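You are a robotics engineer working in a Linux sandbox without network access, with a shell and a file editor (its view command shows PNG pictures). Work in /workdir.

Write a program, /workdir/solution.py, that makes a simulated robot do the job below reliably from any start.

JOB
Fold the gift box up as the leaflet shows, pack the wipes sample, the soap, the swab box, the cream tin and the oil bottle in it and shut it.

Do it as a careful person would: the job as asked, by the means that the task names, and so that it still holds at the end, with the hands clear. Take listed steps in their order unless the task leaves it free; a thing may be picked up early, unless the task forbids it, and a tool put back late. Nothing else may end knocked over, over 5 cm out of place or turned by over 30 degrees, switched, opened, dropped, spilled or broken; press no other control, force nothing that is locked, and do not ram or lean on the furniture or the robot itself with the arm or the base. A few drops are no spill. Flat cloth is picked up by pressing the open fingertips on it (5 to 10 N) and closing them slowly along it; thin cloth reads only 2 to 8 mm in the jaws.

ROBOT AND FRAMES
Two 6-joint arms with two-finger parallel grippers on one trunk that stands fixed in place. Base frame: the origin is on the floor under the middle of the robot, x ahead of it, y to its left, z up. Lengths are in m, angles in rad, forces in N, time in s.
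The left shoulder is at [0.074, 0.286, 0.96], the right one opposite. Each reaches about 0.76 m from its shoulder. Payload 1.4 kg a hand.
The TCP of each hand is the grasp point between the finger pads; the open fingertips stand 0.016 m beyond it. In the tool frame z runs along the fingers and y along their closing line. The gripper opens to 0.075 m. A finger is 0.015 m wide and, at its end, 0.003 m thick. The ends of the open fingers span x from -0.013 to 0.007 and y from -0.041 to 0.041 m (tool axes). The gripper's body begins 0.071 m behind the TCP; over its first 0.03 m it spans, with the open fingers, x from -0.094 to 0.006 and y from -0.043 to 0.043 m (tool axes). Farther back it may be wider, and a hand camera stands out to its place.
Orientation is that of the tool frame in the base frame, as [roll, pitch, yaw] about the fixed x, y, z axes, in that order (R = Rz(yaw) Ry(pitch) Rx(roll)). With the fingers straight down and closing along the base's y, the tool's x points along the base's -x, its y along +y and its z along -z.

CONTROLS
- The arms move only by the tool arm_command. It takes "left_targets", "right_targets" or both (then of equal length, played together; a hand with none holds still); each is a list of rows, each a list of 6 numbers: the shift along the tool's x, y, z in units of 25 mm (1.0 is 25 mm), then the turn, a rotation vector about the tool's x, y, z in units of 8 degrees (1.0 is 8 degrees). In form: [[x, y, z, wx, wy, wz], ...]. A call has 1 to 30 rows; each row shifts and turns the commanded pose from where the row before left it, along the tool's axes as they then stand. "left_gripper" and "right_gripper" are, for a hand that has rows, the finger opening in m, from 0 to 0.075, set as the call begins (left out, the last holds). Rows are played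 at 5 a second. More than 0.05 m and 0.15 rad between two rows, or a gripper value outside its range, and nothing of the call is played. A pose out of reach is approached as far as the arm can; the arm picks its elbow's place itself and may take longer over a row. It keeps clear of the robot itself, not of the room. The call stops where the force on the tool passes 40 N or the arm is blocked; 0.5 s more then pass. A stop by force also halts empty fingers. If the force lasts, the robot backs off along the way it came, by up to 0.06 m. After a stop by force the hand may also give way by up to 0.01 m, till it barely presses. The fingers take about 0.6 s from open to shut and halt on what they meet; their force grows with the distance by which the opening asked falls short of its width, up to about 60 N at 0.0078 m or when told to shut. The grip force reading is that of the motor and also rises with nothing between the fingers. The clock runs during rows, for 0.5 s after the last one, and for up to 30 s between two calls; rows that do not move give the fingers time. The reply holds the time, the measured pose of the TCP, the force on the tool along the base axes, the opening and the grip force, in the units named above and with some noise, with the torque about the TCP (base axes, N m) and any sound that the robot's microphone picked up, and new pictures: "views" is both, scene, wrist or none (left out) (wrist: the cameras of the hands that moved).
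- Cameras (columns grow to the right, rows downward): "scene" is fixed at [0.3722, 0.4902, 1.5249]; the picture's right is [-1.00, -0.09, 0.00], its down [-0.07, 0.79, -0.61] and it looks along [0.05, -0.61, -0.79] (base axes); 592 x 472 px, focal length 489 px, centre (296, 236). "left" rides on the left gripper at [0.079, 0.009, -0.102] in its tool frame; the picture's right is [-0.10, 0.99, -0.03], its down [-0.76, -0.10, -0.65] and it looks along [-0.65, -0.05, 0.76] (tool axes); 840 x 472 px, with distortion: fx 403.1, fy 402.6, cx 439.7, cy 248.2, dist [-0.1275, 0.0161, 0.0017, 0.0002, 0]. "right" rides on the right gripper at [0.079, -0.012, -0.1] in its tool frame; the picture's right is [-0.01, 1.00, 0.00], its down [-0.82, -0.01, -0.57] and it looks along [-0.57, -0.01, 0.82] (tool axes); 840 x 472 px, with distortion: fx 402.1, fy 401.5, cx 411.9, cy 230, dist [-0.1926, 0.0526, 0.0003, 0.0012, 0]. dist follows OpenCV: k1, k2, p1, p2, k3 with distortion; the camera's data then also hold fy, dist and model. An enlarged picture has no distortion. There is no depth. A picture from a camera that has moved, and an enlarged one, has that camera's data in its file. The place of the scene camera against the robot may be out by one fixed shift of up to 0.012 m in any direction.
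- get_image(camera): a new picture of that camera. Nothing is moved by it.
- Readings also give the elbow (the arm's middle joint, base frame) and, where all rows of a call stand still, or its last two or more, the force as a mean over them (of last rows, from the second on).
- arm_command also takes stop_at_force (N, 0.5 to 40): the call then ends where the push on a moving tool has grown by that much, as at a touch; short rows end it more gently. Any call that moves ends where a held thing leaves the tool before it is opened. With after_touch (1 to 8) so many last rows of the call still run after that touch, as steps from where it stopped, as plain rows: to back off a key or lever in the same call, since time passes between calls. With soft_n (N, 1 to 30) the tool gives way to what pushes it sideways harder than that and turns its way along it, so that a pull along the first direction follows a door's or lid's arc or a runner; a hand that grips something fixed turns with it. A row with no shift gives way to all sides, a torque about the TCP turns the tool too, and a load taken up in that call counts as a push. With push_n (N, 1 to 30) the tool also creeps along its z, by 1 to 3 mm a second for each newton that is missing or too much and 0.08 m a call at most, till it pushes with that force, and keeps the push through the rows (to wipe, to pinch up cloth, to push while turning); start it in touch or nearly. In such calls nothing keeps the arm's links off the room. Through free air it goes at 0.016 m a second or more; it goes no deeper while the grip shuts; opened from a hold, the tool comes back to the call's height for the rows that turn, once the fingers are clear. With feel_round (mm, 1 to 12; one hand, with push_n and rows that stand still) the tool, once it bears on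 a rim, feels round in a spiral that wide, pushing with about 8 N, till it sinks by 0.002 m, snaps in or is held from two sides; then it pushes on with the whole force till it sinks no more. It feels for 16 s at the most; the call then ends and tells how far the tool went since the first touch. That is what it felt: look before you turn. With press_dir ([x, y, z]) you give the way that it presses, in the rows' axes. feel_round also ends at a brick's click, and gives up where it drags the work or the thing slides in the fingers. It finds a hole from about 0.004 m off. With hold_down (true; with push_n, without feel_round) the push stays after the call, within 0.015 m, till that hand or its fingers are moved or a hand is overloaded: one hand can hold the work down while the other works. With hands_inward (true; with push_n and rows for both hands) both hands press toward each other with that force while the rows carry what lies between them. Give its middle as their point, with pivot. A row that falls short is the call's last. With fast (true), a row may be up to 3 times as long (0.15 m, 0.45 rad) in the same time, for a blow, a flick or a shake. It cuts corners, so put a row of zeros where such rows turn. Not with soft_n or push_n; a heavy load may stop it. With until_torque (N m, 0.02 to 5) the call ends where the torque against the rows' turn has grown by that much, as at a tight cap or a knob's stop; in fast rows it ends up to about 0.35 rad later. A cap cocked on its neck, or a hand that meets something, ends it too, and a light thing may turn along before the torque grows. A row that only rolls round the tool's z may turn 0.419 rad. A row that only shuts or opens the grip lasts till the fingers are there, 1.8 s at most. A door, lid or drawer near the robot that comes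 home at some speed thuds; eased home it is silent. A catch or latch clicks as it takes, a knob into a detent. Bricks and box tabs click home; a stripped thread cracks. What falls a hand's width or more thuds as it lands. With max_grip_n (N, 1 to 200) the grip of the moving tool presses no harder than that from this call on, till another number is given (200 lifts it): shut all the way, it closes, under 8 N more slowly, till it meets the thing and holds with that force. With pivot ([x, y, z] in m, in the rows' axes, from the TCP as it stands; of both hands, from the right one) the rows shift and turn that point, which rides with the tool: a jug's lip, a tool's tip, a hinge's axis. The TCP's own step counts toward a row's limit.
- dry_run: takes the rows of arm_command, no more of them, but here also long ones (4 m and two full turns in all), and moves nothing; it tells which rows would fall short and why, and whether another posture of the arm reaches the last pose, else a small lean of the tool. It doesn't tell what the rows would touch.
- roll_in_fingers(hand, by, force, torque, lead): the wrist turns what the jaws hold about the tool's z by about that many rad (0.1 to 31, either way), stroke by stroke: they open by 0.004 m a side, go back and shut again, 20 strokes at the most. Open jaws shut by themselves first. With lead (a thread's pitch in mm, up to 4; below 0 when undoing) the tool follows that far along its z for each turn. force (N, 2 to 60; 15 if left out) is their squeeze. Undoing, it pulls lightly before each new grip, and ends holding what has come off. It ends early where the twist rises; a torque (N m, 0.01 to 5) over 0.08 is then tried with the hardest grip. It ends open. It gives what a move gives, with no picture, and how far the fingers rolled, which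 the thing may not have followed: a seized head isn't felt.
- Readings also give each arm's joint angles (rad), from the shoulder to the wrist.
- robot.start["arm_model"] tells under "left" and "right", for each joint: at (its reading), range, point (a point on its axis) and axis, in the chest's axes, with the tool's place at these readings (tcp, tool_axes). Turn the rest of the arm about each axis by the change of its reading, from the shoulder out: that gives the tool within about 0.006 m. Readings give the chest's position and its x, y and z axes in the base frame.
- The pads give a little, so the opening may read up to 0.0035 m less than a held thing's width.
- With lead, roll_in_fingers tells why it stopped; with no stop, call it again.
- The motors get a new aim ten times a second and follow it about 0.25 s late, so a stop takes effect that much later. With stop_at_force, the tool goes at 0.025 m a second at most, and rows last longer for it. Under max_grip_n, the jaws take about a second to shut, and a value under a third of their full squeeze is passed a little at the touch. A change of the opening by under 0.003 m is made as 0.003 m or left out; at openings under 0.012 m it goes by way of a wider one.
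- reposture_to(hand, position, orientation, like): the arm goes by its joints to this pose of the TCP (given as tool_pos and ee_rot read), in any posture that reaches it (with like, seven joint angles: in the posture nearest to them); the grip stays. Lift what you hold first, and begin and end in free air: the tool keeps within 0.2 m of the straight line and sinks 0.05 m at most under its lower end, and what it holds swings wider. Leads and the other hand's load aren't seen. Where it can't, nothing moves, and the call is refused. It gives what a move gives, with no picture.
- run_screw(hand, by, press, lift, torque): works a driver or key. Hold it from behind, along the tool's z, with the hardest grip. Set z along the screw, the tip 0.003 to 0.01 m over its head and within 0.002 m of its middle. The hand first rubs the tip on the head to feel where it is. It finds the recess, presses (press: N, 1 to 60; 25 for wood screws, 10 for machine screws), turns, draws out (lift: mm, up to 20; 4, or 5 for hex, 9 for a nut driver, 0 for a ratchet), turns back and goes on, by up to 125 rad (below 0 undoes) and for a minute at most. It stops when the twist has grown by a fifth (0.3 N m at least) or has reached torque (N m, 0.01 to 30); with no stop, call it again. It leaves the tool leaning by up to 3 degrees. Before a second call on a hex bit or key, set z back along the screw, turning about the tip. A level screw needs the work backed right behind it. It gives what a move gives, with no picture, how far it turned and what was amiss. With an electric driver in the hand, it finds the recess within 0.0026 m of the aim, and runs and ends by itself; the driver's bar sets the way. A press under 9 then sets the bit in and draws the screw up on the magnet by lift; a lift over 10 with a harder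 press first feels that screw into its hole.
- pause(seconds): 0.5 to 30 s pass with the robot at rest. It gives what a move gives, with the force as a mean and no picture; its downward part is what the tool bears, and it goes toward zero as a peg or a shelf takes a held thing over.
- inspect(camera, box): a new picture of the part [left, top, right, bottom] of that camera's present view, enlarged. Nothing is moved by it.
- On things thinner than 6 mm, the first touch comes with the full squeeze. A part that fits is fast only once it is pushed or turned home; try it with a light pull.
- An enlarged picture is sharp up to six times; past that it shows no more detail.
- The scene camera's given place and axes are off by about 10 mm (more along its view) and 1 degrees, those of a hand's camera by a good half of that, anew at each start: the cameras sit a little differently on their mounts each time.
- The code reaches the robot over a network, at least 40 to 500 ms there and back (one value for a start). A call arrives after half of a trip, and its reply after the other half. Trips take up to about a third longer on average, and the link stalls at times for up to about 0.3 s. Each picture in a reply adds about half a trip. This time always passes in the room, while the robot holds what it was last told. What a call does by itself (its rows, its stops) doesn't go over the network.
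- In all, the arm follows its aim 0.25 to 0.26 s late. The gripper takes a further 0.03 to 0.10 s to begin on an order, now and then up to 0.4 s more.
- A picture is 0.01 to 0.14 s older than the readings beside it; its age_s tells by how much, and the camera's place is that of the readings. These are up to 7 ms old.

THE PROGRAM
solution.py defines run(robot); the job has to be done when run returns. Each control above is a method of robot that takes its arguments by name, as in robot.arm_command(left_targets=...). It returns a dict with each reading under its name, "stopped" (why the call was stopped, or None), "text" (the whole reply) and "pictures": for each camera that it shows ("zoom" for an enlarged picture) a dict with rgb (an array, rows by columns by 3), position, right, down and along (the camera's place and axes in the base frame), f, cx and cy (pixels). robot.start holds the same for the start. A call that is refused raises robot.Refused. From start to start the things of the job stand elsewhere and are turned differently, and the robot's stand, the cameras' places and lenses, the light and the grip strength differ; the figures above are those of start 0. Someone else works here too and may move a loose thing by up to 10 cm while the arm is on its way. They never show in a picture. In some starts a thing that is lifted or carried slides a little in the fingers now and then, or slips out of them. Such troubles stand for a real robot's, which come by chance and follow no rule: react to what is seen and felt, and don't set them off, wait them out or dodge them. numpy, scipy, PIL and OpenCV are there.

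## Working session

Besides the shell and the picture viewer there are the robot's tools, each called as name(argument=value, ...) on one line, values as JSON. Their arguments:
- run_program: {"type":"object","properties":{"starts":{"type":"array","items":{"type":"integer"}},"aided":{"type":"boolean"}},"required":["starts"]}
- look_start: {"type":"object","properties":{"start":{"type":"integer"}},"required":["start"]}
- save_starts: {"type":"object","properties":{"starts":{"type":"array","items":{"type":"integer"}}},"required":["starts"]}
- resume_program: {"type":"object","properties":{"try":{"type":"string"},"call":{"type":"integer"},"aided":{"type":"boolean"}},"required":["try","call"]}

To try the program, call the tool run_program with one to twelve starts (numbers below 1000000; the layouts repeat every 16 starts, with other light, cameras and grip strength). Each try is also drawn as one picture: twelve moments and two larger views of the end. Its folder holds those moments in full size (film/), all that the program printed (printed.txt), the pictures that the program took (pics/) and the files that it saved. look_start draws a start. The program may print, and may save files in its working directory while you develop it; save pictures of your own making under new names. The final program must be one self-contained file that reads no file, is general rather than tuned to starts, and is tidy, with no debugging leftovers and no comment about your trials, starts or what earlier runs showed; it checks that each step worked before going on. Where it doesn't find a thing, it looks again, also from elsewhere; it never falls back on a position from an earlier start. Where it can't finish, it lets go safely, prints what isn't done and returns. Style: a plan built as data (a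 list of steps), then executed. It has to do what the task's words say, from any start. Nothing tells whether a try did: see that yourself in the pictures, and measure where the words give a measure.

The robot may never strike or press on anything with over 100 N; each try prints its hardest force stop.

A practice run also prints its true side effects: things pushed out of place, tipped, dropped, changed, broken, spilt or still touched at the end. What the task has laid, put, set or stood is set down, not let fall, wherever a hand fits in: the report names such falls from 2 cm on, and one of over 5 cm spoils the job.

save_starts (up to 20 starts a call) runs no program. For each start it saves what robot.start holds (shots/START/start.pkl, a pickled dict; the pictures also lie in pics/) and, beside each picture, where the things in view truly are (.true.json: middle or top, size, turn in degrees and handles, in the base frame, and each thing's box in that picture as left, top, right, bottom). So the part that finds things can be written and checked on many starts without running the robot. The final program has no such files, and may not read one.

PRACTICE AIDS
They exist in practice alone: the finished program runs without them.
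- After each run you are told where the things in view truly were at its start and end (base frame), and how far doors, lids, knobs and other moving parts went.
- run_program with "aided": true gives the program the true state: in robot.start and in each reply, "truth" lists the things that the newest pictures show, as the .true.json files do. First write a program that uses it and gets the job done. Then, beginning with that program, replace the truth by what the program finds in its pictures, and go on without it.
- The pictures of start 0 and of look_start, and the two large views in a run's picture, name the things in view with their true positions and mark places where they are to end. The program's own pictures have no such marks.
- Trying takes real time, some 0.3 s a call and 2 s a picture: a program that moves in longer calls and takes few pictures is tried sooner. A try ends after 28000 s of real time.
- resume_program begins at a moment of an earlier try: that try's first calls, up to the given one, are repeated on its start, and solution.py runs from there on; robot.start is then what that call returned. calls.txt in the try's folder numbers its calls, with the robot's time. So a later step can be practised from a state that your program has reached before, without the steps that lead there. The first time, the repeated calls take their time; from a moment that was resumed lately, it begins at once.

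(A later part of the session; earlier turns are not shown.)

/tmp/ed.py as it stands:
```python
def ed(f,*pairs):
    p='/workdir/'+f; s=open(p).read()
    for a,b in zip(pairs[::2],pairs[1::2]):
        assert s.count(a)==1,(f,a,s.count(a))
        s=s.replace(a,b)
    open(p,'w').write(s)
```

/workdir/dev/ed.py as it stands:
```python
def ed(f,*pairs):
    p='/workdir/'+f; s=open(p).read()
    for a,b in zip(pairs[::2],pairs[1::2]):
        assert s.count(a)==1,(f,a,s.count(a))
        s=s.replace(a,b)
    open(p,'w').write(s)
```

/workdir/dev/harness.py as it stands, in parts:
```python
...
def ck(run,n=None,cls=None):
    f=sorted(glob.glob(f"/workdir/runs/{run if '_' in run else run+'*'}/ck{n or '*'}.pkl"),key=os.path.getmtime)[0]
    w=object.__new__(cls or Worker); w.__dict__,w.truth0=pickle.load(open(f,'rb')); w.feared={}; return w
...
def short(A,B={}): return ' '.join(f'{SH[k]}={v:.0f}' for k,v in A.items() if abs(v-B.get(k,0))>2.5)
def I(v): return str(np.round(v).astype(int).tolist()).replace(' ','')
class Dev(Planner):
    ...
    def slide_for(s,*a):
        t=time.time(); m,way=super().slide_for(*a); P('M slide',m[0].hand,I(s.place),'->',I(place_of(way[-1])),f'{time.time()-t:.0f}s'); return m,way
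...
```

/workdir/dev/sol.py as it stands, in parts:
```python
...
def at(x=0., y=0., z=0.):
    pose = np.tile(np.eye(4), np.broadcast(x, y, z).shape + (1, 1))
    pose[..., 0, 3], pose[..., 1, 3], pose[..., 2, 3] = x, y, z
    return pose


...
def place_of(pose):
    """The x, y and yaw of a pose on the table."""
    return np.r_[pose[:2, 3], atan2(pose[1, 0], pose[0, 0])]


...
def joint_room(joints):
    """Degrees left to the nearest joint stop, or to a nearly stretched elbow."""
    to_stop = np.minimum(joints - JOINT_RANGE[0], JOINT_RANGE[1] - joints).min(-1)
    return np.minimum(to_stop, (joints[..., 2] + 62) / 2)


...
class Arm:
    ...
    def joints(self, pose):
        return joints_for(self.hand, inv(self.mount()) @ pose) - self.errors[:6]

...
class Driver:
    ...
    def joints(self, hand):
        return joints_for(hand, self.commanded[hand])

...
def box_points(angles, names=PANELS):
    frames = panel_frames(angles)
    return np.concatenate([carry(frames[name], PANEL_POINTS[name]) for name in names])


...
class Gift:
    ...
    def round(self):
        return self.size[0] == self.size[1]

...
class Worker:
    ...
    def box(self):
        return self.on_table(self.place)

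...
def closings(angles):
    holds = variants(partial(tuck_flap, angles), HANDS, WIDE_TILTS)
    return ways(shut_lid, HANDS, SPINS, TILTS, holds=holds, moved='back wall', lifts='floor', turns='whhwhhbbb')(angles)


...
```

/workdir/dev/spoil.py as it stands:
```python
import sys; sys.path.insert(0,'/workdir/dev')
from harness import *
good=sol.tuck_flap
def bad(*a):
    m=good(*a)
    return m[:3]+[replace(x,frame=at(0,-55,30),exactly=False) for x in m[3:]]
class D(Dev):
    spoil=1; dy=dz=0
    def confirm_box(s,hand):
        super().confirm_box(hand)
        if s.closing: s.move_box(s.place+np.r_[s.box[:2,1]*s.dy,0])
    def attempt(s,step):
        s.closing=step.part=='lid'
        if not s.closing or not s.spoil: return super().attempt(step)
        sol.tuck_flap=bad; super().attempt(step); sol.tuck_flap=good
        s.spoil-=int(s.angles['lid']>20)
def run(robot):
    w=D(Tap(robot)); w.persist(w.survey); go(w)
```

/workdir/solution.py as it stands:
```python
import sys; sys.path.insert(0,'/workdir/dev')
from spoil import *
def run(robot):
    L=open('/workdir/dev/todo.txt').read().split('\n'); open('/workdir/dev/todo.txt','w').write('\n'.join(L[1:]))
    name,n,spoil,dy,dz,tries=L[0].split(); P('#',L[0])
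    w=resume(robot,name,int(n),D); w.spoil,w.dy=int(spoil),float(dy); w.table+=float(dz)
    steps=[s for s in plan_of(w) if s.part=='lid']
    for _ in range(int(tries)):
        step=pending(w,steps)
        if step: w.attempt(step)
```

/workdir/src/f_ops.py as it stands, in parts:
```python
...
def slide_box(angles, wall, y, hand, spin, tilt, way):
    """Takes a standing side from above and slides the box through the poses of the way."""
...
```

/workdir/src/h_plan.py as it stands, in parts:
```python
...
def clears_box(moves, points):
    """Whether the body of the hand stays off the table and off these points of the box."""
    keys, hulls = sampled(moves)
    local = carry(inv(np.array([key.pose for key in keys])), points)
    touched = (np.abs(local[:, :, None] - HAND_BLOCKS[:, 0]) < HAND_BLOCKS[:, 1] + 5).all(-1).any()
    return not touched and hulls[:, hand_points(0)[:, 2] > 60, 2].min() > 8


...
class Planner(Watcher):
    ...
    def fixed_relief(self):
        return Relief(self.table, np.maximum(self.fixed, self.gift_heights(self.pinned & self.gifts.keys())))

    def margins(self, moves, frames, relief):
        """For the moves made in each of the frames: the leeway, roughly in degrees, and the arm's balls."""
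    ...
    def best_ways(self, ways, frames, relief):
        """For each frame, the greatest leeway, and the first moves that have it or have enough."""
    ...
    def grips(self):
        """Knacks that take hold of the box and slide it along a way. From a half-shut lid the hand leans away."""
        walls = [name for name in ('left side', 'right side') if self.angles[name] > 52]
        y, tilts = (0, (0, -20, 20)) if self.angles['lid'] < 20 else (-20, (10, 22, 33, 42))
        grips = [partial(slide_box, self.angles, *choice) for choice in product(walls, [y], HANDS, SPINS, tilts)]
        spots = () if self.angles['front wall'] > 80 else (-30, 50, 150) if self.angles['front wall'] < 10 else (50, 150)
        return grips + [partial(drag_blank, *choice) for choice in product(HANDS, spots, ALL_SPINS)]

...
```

```bash
cd /workdir
sed -n '/^class Planner/,/    def work_on_box/p' src/h_plan.py; cat dev/retryfeas.py
```

```text
class Planner(Watcher):
    """Picks the way to do a knack, and first shifts the box or the gifts where there is no room for any."""

    def __init__(self, robot):
        super().__init__(robot)
        self.pinned, self.least_leeway, self.cramped = set(), 0, False

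    def fixed_relief(self):
        return Relief(self.table, np.maximum(self.fixed, self.gift_heights(self.pinned & self.gifts.keys())))

    def margins(self, moves, frames, relief):
        """For the moves made in each of the frames: the leeway, roughly in degrees, and the arm's balls."""
        hand, (keys, hulls) = moves[0].hand, sampled(moves)
        joints = self.arms[hand].joints(frames[:, None] @ np.array([key.pose for key in keys]))
        pressed = np.reshape([key.pose[:3, 3] for key in keys if key.force[2] < -5], (-1, 3))
        footing = self.support[cells_of(carry(frames, pressed))].min(1, initial=999)
        margin, balls = np.minimum(joint_room(joints).min(1), footing / 3) - 3, np.zeros(joints.shape[:2] + (len(BALL_RADII), 3))
        live = margin > 0
        if live.any():
            turns = np.swapaxes(frames[live, :3, :3], 1, 2)
            aims = strained(hand, joints[live], [key.force for key in keys] @ turns, [key.moment for key in keys] @ turns)
            balls[live] = arm_balls(hand, joints[live])
            margin[live] = np.min([
                margin[live], joint_room(aims).min(1), trunk_room(balls[live]).min(1) / 2 - 5,
                trunk_room(arm_balls(hand, aims)).min(1) / 2 - 5,
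                relief.gap(carry(frames[live], hulls.reshape(-1, 3))).min(1) / 2 - 2,
                relief.gap(balls[live][:, :, OF_FOREARM]).min((1, 2)) / 2 - 25], 0)
        return margin, balls

    def berth(self, frames, points):
        """How far the points, in each of the frames, stay from the small things that are no part of the job."""
        return distance_to((self.fixed > 0) & (distance_to(self.fixed > 160) > 70))[cells_of(carry(frames, points))].min(1)

    def best_ways(self, ways, frames, relief):
        """For each frame, the greatest leeway, and the first moves that have it or have enough."""
        still = box_points(self.angles, [name for name in PANELS if not hangs_on(name, ways.moved)])
        holds = [(hold, *self.margins(hold, frames, relief)) for hold in ways.holds if clears_box(hold, still)]
        found = [(np.full(len(frames), -1.), None)]
        for moves in filter(lambda moves: clears_box(moves, still), ways.work):
            margin, balls = self.margins(moves, frames, relief)
            if not ways.holds:
                found.append((margin, moves))
            for hold, its_margin, its_balls in holds:
                both = np.minimum(margin, its_margin)
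                live = both > 0
                if hold[0].hand != moves[0].hand and live.any():
                    for key in range(its_balls.shape[1]):
                        both[live] = np.minimum(both[live], arms_apart(balls[live], its_balls[live, key:key + 1]).min(1))
                        live = both > 0
                    found.append((both, ways.woven(moves, hold)))
        margins = np.array([margin for margin, _ in found])
        feet = [(0, 0), PANELS[ways.moved or 'floor'].hinge, *(corner * .7 for name in ways.rests for corner in PANELS[name].outline)]
        footing = self.support[cells_of(carry(frames, np.pad(feet, ((0, 0), (0, 1)))))].min(1)
        lifted = [name for name in PANELS if hangs_on(name, ways.lifts) and not any(hangs_on(name, rest) for rest in ways.rests)]
        headroom = carry(frames, box_points(self.angles, lifted))[..., 0].min(1) - 190 if lifted else footing
        berth = self.berth(frames, box_points(self.angles)[::2]) + (15 if self.cramped else -36)
        leeway = np.min([margins.max(0), footing / 2, headroom / 2, berth / 3], 0)
        return leeway, [found[i][1] for i in np.minimum(margins, 7).argmax(0)]

    def drag_needed(self, ways):
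        """How far the flat blank would have to be dragged for one of the ways."""
        spots = grid_round(self.place, 240, 30).reshape(-1, 2)
        leeway, _ = self.best_ways(ways, self.on_table(np.c_[spots, np.full(len(spots), self.place[2])]), self.fixed_relief())
        return norm(spots - self.place[:2])[leeway > 2].min(initial=600)

    def grips(self):
        """Knacks that take hold of the box and slide it along a way. From a half-shut lid the hand leans away."""
        walls = [name for name in ('left side', 'right side') if self.angles[name] > 52]
        y, tilts = (0, (0, -20, 20)) if self.angles['lid'] < 20 else (-20, (10, 22, 33, 42))
        grips = [partial(slide_box, self.angles, *choice) for choice in product(walls, [y], HANDS, SPINS, tilts)]
        spots = () if self.angles['front wall'] > 80 else (-30, 50, 150) if self.angles['front wall'] < 10 else (50, 150)
        return grips + [partial(drag_blank, *choice) for choice in product(HANDS, spots, ALL_SPINS)]

    def slide_for(self, leeway, relief):
        """Moves that slide the box to or toward a place where there is leeway, and its poses on the way."""
        steps = [np.fft.fftfreq(count, 1 / count) * step for count, step in ((27, 20), (41, 20), (36, 10))]
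        places = self.place + np.stack(np.meshgrid(*steps, indexing='ij'), -1)
        free = (np.abs(places[..., :2] - [370, 140]) < [170, 310]).all(-1) | (norm(places - self.place) < 30)
        frames, points = self.on_table(places), box_points(self.angles)
        few, to_gifts = points[::4], distance_to(self.gift_heights(self.loose_gifts()) > 0)

        def room_at(some):
            placed, footing = carry(some, few), self.support[cells_of(carry(some, [points.mean(0), [0, 0, 0]]))]
            return np.min([relief.gap(placed).min(1) - 15, np.where(placed[..., 2] > 792, placed[..., 0] - 195, 99).min(1), footing.min(1) - 50], 0)

        room, toll = in_batches(room_at, frames[free]), np.zeros(free.shape)
        toll[free] = 120 * in_batches(lambda some: to_gifts[cells_of(carry(some, few))].min(1) < 15, frames[free]) - 5 * np.minimum(room, 0)
        free[free] = room >= min(0, room[0] - 3)
        grips = [grip for grip in self.grips() if clears_box(grip([at()]), points)]
        usable = np.zeros((len(grips), *free.shape), bool)
        for i, grip in enumerate(grips):
            usable[i][free] = in_batches(lambda some: self.margins(grip([at()]), some, relief)[0], frames[free]) > 2
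        costs, before = cheapest_ways(usable, np.array([grip.func is slide_box for grip in grips], bool), toll)
        frames, order = frames.reshape(-1, 4, 4), np.argsort(costs)[1:np.isfinite(costs).sum()]
        node, best = None, np.inf
        for first in range(0, len(order), 250):
            some = order[first:first + 250]
            if costs[some[0]] > best:
                break
            margin = leeway(frames[some])
            rating = np.where(margin > 1.5, costs[some] + 50 * np.maximum(7 - margin, 0), np.inf)
            if rating.min() < best:
                node, best = usable.size + some[rating.argmin()], rating.min()
        if node is None:
            raise NoRoom('there is no room for it')
        path = [node]
        while before[path[0]] != usable.size:
            path.insert(0, before[path[0]])
        leg = np.array(path[:np.argmax(np.array(path) >= usable.size)])
        way = frames[leg % free.size]
        return grips[leg[0] // free.size](list(inv(self.box) @ way)), way

    def grasps(self, name, relief=None):
        """The hand, spin, tilt and step of each way to take a gift, the best first."""
        gift, relief, frame = GIFTS[name], relief or self.relief(but=[name]), self.on_table(self.gifts[name])
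        grasps = product(HANDS, range(0, 360, 30 if gift.round else 180), range(-44, 45, 11), [0] if gift.round else (0, -15, 15))
        rated = [(self.margins(take(gift, *grasp), frame[None], relief)[0][0], grasp) for grasp in grasps]
        return [grasp for margin, grasp in sorted(rated, key=lambda way: np.abs(way[1][2:]).sum() / 4 - min(way[0], 8)) if margin > 0]

    def gifts_near(self, points):
        return [name for name in self.loose_gifts()
                if name not in self.pinned and GIFTS[name].gap(carry(inv(self.on_table(self.gifts[name])), points)).min() < 9]

    def carry_gift(self, name, grasp, moves, frame, place):
        """Takes a gift after a last look at it, sets it down by these moves and sees that it lies at its new place."""
        gift, hand = GIFTS[name], grasp[0]
        self.perform(take(gift, *grasp)[:1], self.on_table(self.gifts[name]))
        self.confirm(name, hand)
        source = self.gifts[name]
        try:
            self.perform(take(gift, *grasp)[1:], self.on_table(source))
            self.perform(moves, frame)
        except Mishap:
            if gift.held[0] < self.driver.opening(hand) < gift.held[1]:
                self.perform(put(gift, *grasp), self.on_table(source))
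            raise
        self.gifts[name] = place
        self.confirm(name, hand)

    def put_aside(self, name, keep_off, outward=1):
        """Moves a gift away from these points; one that cannot be moved counts as fixed for the rest of the step."""
        gift, relief = GIFTS[name], self.relief(but=[name])
        places = self.chance.uniform([200, -600, -180], [620, 780, 180], (16000, 3))
        places = places[((self.support > 45) & (distance_to(marked(keep_off)) > 60) & (distance_to(self.fixed > 0) > 50))[cells_of(places)]]
        frames = self.on_table(places)
        clear = relief.gap(carry(frames, np.r_[along_edges(gift.outline, 20, 1)[0], [[0, 0, 0]]])).min(1)
        merit = (outward * np.minimum(norm(places[:, :2] - [370, 120]), 500) - .5 * norm(places[:, :2] - self.gifts[name][:2])
                 + 4 * np.minimum(clear, 30) + 3 * np.minimum(self.berth(frames, gift.points), 80)
                 - 3 * np.maximum(norm(np.abs(places[:, :2]) - SHOULDER['left'][:2, 3]), 460))
        for grasp in self.grasps(name):
            good = (self.margins(put(gift, *grasp[:3]), frames, relief)[0] > 5) & (clear > 12)
            if good.any():
                place = places[good][merit[good].argmax()]
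                return self.carry_gift(name, grasp, put(gift, *grasp[:3]), self.on_table(place), place)
        self.pinned.add(name)

    def make_room(self, moves, way):
        """Puts aside the gifts that these moves or the box on its way would meet, and tells whether there were any."""
        swept = np.r_[carry(self.box, hull_of(moves)), carry(way, box_points(self.angles)).reshape(-1, 3)]
        near = self.gifts_near(swept)
        for name in sorted(near, key=lambda name: -len(self.grasps(name))):
            self.put_aside(name, swept[swept[:, 2] < self.table + 60])
        return bool(near)

    def shift_box(self, leeway, relief):
        moves, way = self.slide_for(leeway, relief)
        pinned = len(self.pinned)
        self.make_room(moves, way)
        if len(self.pinned) == pinned:
            self.work_on_box(moves)
            self.move_box(place_of(way[-1]))

    def prepare(self, make_ways):
        """The moves of a way that works, once all has been shifted for it."""
        for _ in range(15):
            ways, relief = make_ways(self.angles), self.fixed_relief()
            (margin,), (moves,) = self.best_ways(ways, self.box[None], relief)
            if margin <= self.least_leeway:
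                self.shift_box(lambda frames: self.best_ways(ways, frames, relief)[0] - self.least_leeway, relief)
            elif not self.make_room(moves, self.box):
                return moves
            self.look()
        raise Mishap('the box does not come to a good place')

    def draw_near(self, name):
        """Drags a gift toward the strip where the hands reach best."""
        x, y, _ = self.gifts[name]
        shift, frame, relief = np.array([370 - x, 250 * np.sign(y) - y]), at(x, y, self.table), self.relief(but=GIFTS)
        shift *= min(1, 110 / norm(shift))
        drags = variants(partial(drag_gift, GIFTS[name], shift), HANDS, variants(leaning, range(0, 360, 20), (15, 40, 52, 60), SPINS))
        leeway = np.array([self.margins(moves, frame[None], relief)[0][0] for moves in drags])
        if leeway.max() > 0:
            self.perform(drags[leeway.argmax()], frame)
            self.search(name, self.gifts.pop(name)[:2] + shift)

    def uncover(self, name):
        """The ways to take a gift, once neither its place nor the box nor the other gifts keep the hands from it."""
        for _ in range(4):
            grasps, relief = self.grasps(name), self.fixed_relief()
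            if grasps:
                return grasps
            grasps = self.grasps(name, relief)
            if not grasps:
                self.draw_near(name)
            for grasp in grasps[:1]:
                hull = carry(self.on_table(self.gifts[name]), hull_of(take(GIFTS[name], *grasp)))
                near = set(self.gifts_near(hull)) - {name}
                for other in near:
                    self.put_aside(other, hull)
                if not near:
                    gaps = distance_to(marked(hull))
                    self.shift_box(lambda frames: gaps[cells_of(carry(frames, box_points(self.angles)))].min(1) / 2 - 12, relief)
                    self.look()
        raise Mishap(f'the {name} cannot be got at')

    def work_on_box(self, moves, leaves=(), spring=()):
import sys; sys.path.insert(0,'/workdir/dev')
from harness import *
import re
rng=np.random.default_rng(1)
for d in sorted(glob.glob('/workdir/runs/094_*')):
    L=[l for l in open(d+'/out.txt') if re.match('S .* lid shut',l)][-1]; n=int(L.split()[1].split('-')[1])
    w=ck(d.split('/')[-1],n,Planner); p0=w.place.copy(); out=[]
    for A in (dict(bw=44,lid=51,flap=45),dict(bw=57,lid=53,flap=62),dict(bw=52,lid=41,flap=76)):
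        w.angles.update({'back wall':A['bw'],'lid':A['lid'],'flap':A['flap']})
        ng=sum(clears_box(g([at()]),box_points(w.angles)) for g in w.grips())
        for k in range(2):
            w.move_box(p0+rng.uniform(-1,1,3)*[45,45,12]); r='-'
            ways_,relief=closings(w.angles),w.fixed_relief()
            try:
                for i in range(4):
                    if w.best_ways(ways_,w.box[None],relief)[0][0]>0: r=str(i); break
                    m,way=w.slide_for(lambda f:w.best_ways(ways_,f,relief)[0],relief); w.move_box(place_of(way[-1]))
            except NoRoom: r='X'
            out.append(f'{ng}:{r}')
    print(d[-3:],I(p0),out,flush=True)
```

```bash
cd /workdir && cat > /tmp/t.py <<'E'
import sys; sys.path.insert(0,'/workdir/dev')
from harness import *
for run,n in (('104_start148',1056),('104_start144',1005),('104_start144',1055)):
    w=ck(run,n,Planner); R=w.fixed_relief(); W=closings(w.angles); pts=box_points(w.angles)
    print(run,I(w.place),short(w.angles),w.best_ways(W,w.box[None],R)[0])
    G=[g for g in w.grips() if clears_box(g([at()]),pts)]
    print([(g.args[1][0],g.args[3][0],*g.args[4:],round(w.margins(g([at()]),w.box[None],R)[0][0])) for g in G if w.margins(g([at()]),w.box[None],R)[0][0]>-25])
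    try: print(I(place_of(w.slide_for(lambda f:w.best_ways(W,f,R)[0],R)[1][-1])))
    except NoRoom: print('noroom')
E
python /tmp/t.py; sed -n '/^def slide_box/,/^def take/p' src/f_ops.py; sed -n '/^def hold_down/,/^def [a-z]/p' src/f_ops.py;  sed -n '/^def sampled/,/^class Planner/p' src/h_plan.py
```

```text
104_start148 [438,208,154] fw=92 wt=88 iw=90 bw=50 lid=55 flap=32 ls=90 lfe=89 lbe=88 lw=95 rs=89 rfe=89 rbe=90 rw=88 [-1.]
[('l', 'l', 0, 22, -21), ('r', 'l', 180, 22, -7), ('r', 'l', 180, 33, -16), ('r', 'l', 180, 42, -24)]
noroom
104_start144 [472,-50,42] fw=90 wt=89 iw=89 bw=51 lid=52 flap=45 ls=89 lfe=89 lbe=90 lw=86 rs=90 rfe=90 rbe=91 rw=94 [-1.]
[('l', 'r', 0, 22, 1), ('l', 'r', 0, 33, -8), ('l', 'r', 0, 42, -16)]
noroom
104_start144 [501,-79,42] fw=89 wt=91 iw=89 bw=52 lid=52 flap=35 ls=89 lfe=89 lbe=90 lw=87 rs=90 rfe=90 rbe=91 rw=92 [-1.]
[('l', 'r', 0, 22, -5), ('l', 'r', 0, 33, -13), ('l', 'r', 0, 42, -21)]
noroom
def slide_box(angles, wall, y, hand, spin, tilt, way):
    """Takes a standing side from above and slides the box through the poses of the way."""
    grip = crease(wall) @ at(0, along_crease(wall, 0, y), 26) @ rz(spin) @ rx(-tilt)
    astride = at(*crease(wall)[:2, 0] * 38 * cos(angles[wall])) @ grip
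    return [
        *reach_in(hand, astride, 30),
        Move(hand, grip, [Key(at())] * 3, opening=0, squeeze=25, stride=5, holds=(.8, 14)),
        Move(hand, at(), [Key(pose @ grip) for pose in [*way, way[-1]]], stride=16, swing=4),
        Move(hand, way[-1] @ astride, [Key(at())] * 2 + [Key(at(z=55))], opening=30)]


def drag_blank(hand, y, spin, way):
    """Presses the open fingertips on the flat blank and drags it through the poses of the way."""
    stand = at(0, y, 2 * HALF_BOARD) @ rz(spin)
    pull = 3 * way[-1][:3, 3] / max(norm(way[-1][:3, 3]), 1) + down(6)
    return [
        *reach_in(hand, stand, 75),
        Move(hand, at(), [Key(stand, down(3)), Key(stand, down(6))] + [Key(pose @ stand, pull) for pose in [*way, way[-1]]], stride=12),
        Move(hand, way[-1] @ stand, [Key(at(), down(3)), Key(at()), Key(at(z=55))])]


def grasp_of(gift, spin, tilt, step):
    """The hand's pose at a gift; one open fingertip stands `step` higher than the other."""
    lean = np.degrees(np.arcsin(step / (gift.size[1] + 22)))
    return at(z=5 + abs(tilt) / 9 + abs(step) / 4) @ rz(90 + spin) @ ry(lean) @ rx(-tilt)


def drag_gift(gift, shift, hand, stance):
    """Presses the shut fingers on a gift and drags it by this shift; the frame has the table's axes."""
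    top = np.array([*shift / norm(shift) * -3, gift.size[2] + 2])
    start, end = (hold_down(hand, top + [*shift * share, 0], stance, 5) for share in (0, 1))
    return [*start[:2], Move(hand, at(*shift), [Key(at(*top) @ stance, (*shift / norm(shift) * 2, -5))], stride=10), end[2]]


def take(gift, hand, spin, tilt, step):
def hold_down(hand, spot, stance, press=16):
    """Presses on a spot of the box with shut fingers; the last move ends this."""
    frame = at(*spot)
    keys = [Key(at(z=rise) @ stance, down(force)) for rise, force in
            ((17, 0), (7, 0), (2, 0), (0, .2 * press), (0, .55 * press), (0, .8 * press), (0, press))]
    above = stance @ at(z=75)
    return [arrive(hand, frame, above, 0), Move(hand, frame, keys), Move(hand, frame, [keys[4], keys[2], Key(above)])]


def ear_grip(angles, ear, spin, angle, spare):
def sampled(moves):
    """Keys that stand for the moves, and the hand's hull at each."""
    keys, hulls, opening = [], [], 75
    for move in filter(lambda move: not move.unless, moves):
        opening = np.mean(move.holds) if move.holds else opening if move.opening is None else move.opening
        for key in move.keys:
            hull = carry(key.pose, hand_points(opening))
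            if not keys or key is move.keys[-1] and np.any(key.force) or norm(hull - hulls[-1]).max() > (
                    12 if key is move.keys[-1] else 50):
                keys.append(key)
                hulls.append(hull)
    return keys, np.array(hulls)


def hull_of(moves):
    return sampled(moves)[1].reshape(-1, 3)


HAND_BLOCKS = np.array([[[0, -44, 150], [43, 50, 63]], [[0, 55, 124], [18, 46, 17]], [[0, -32, 74], [30, 38, 13]]])


def clears_box(moves, points):
    """Whether the body of the hand stays off the table and off these points of the box."""
    keys, hulls = sampled(moves)
    local = carry(inv(np.array([key.pose for key in keys])), points)
    touched = (np.abs(local[:, :, None] - HAND_BLOCKS[:, 0]) < HAND_BLOCKS[:, 1] + 5).all(-1).any()
    return not touched and hulls[:, hand_points(0)[:, 2] > 60, 2].min() > 8


def clears_walls(moves):
    """Whether the fingers stay within the walls of the box."""
    points = hull_of(moves)
    return (np.abs(points[points[:, 2] < 54, :2] - [0, 3]) < [116, 61]).all()


def cheapest_ways(usable, turning, toll):
    """Costs of sliding the box from the first place of a grid to each, and the node before each on the way.

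    `usable` tells for each grip at which places it works, and `turning` whether it can turn the box;
    the nodes of an added last layer are the box let go.
    """
    nodes = np.arange(usable.size + toll.size).reshape(-1, *toll.shape)
    gripped, free = nodes[:-1][usable], np.broadcast_to(nodes[-1], usable.shape)[usable]
    links = [(free, gripped, np.where(turning, 300., 500.)[gripped // toll.size]), (gripped, free, np.ones(len(free)))]
    for step in product((-1, 0, 1), repeat=3):
        both = usable & np.roll(usable, step, (1, 2, 3)) & (turning | (step[2] == 0))[:, None, None, None]
        links.append((np.roll(nodes[:-1], step, (1, 2, 3))[both], nodes[:-1][both],
                      np.broadcast_to(toll, both.shape)[both] + 20 * norm(step)))
    starts, ends, costs = (np.concatenate(column) for column in zip(*links))
    graph = csr_matrix((costs, (starts, ends)), (nodes.size, nodes.size))
    totals, before = dijkstra(graph, indices=usable.size, return_predecessors=True)
    return totals[usable.size:], before


class Planner(Watcher):
```

```bash
cd /workdir && python - <<'E'
import sys; sys.path.insert(0,'dev')
from ed import ed
ed('src/h_plan.py','''        y, tilts = (0, (0, -20, 20)) if self.angles['lid'] < 20 else (-20, (10, 22, 33, 42))
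        grips = [partial(slide_box, self.angles, *choice) for choice in product(walls, [y], HANDS, SPINS, tilts)]
''','''        stances = ((0, 0), (0, -20), (0, 20)) if self.angles['lid'] < 20 else ((-34, 10), (-30, 16), (-20, 22), (-20, 33), (-20, 42))
        grips = [partial(slide_box, self.angles, *choice, *stance) for *choice, stance in product(walls, HANDS, SPINS, stances)]
''','''        margin, balls = np.minimum(joint_room(joints).min(1), footing / 3) - 3, np.zeros(joints.shape[:2] + (len(BALL_RADII), 3))
''','''        margin = np.minimum(joint_room(joints).min(1) + 3 * self.cramped, footing / 3) - 3
        balls = np.zeros(joints.shape[:2] + (len(BALL_RADII), 3))
''')
ed('src/f_ops.py',"def slide_box(angles, wall, y, hand, spin, tilt, way):","def slide_box(angles, wall, hand, spin, y, tilt, way):")
E
dev/build; sed -i 's/g.args\[3\]\[0\],\*g.args\[4:\]/g.args[2][0],*g.args[3:]/; s/w=ck(run,n,Planner);/w=ck(run,n,Planner); w.cramped=True;/' /tmp/t.py; python /tmp/t.py
```

```text
104_start148 [438,208,154] fw=92 wt=88 iw=90 bw=50 lid=55 flap=32 ls=90 lfe=89 lbe=88 lw=95 rs=89 rfe=89 rbe=90 rw=88 [-1.]
[('l', 'l', 0, -30, 16, -13), ('l', 'l', 0, -20, 22, -18), ('r', 'l', 180, -30, 16, 0), ('r', 'l', 180, -20, 22, -4), ('r', 'l', 180, -20, 33, -13), ('r', 'l', 180, -20, 42, -21)]
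noroom
104_start144 [472,-50,42] fw=90 wt=89 iw=89 bw=51 lid=52 flap=45 ls=89 lfe=89 lbe=90 lw=86 rs=90 rfe=90 rbe=91 rw=94 [2.9]
[('l', 'r', 0, -30, 16, 7), ('l', 'r', 0, -20, 22, 4), ('l', 'r', 0, -20, 33, -5), ('l', 'r', 0, -20, 42, -13)]
[452,-50,42]
104_start144 [501,-79,42] fw=89 wt=91 iw=89 bw=52 lid=52 flap=35 ls=89 lfe=89 lbe=90 lw=87 rs=90 rfe=90 rbe=91 rw=92 [-1.]
[('l', 'r', 0, -30, 16, 1), ('l', 'r', 0, -20, 22, -2), ('l', 'r', 0, -20, 33, -10), ('l', 'r', 0, -20, 42, -18)]
noroom
```

```bash
cd /workdir && cp dev/spoil.py solution.py
```

```text
(no output)
```

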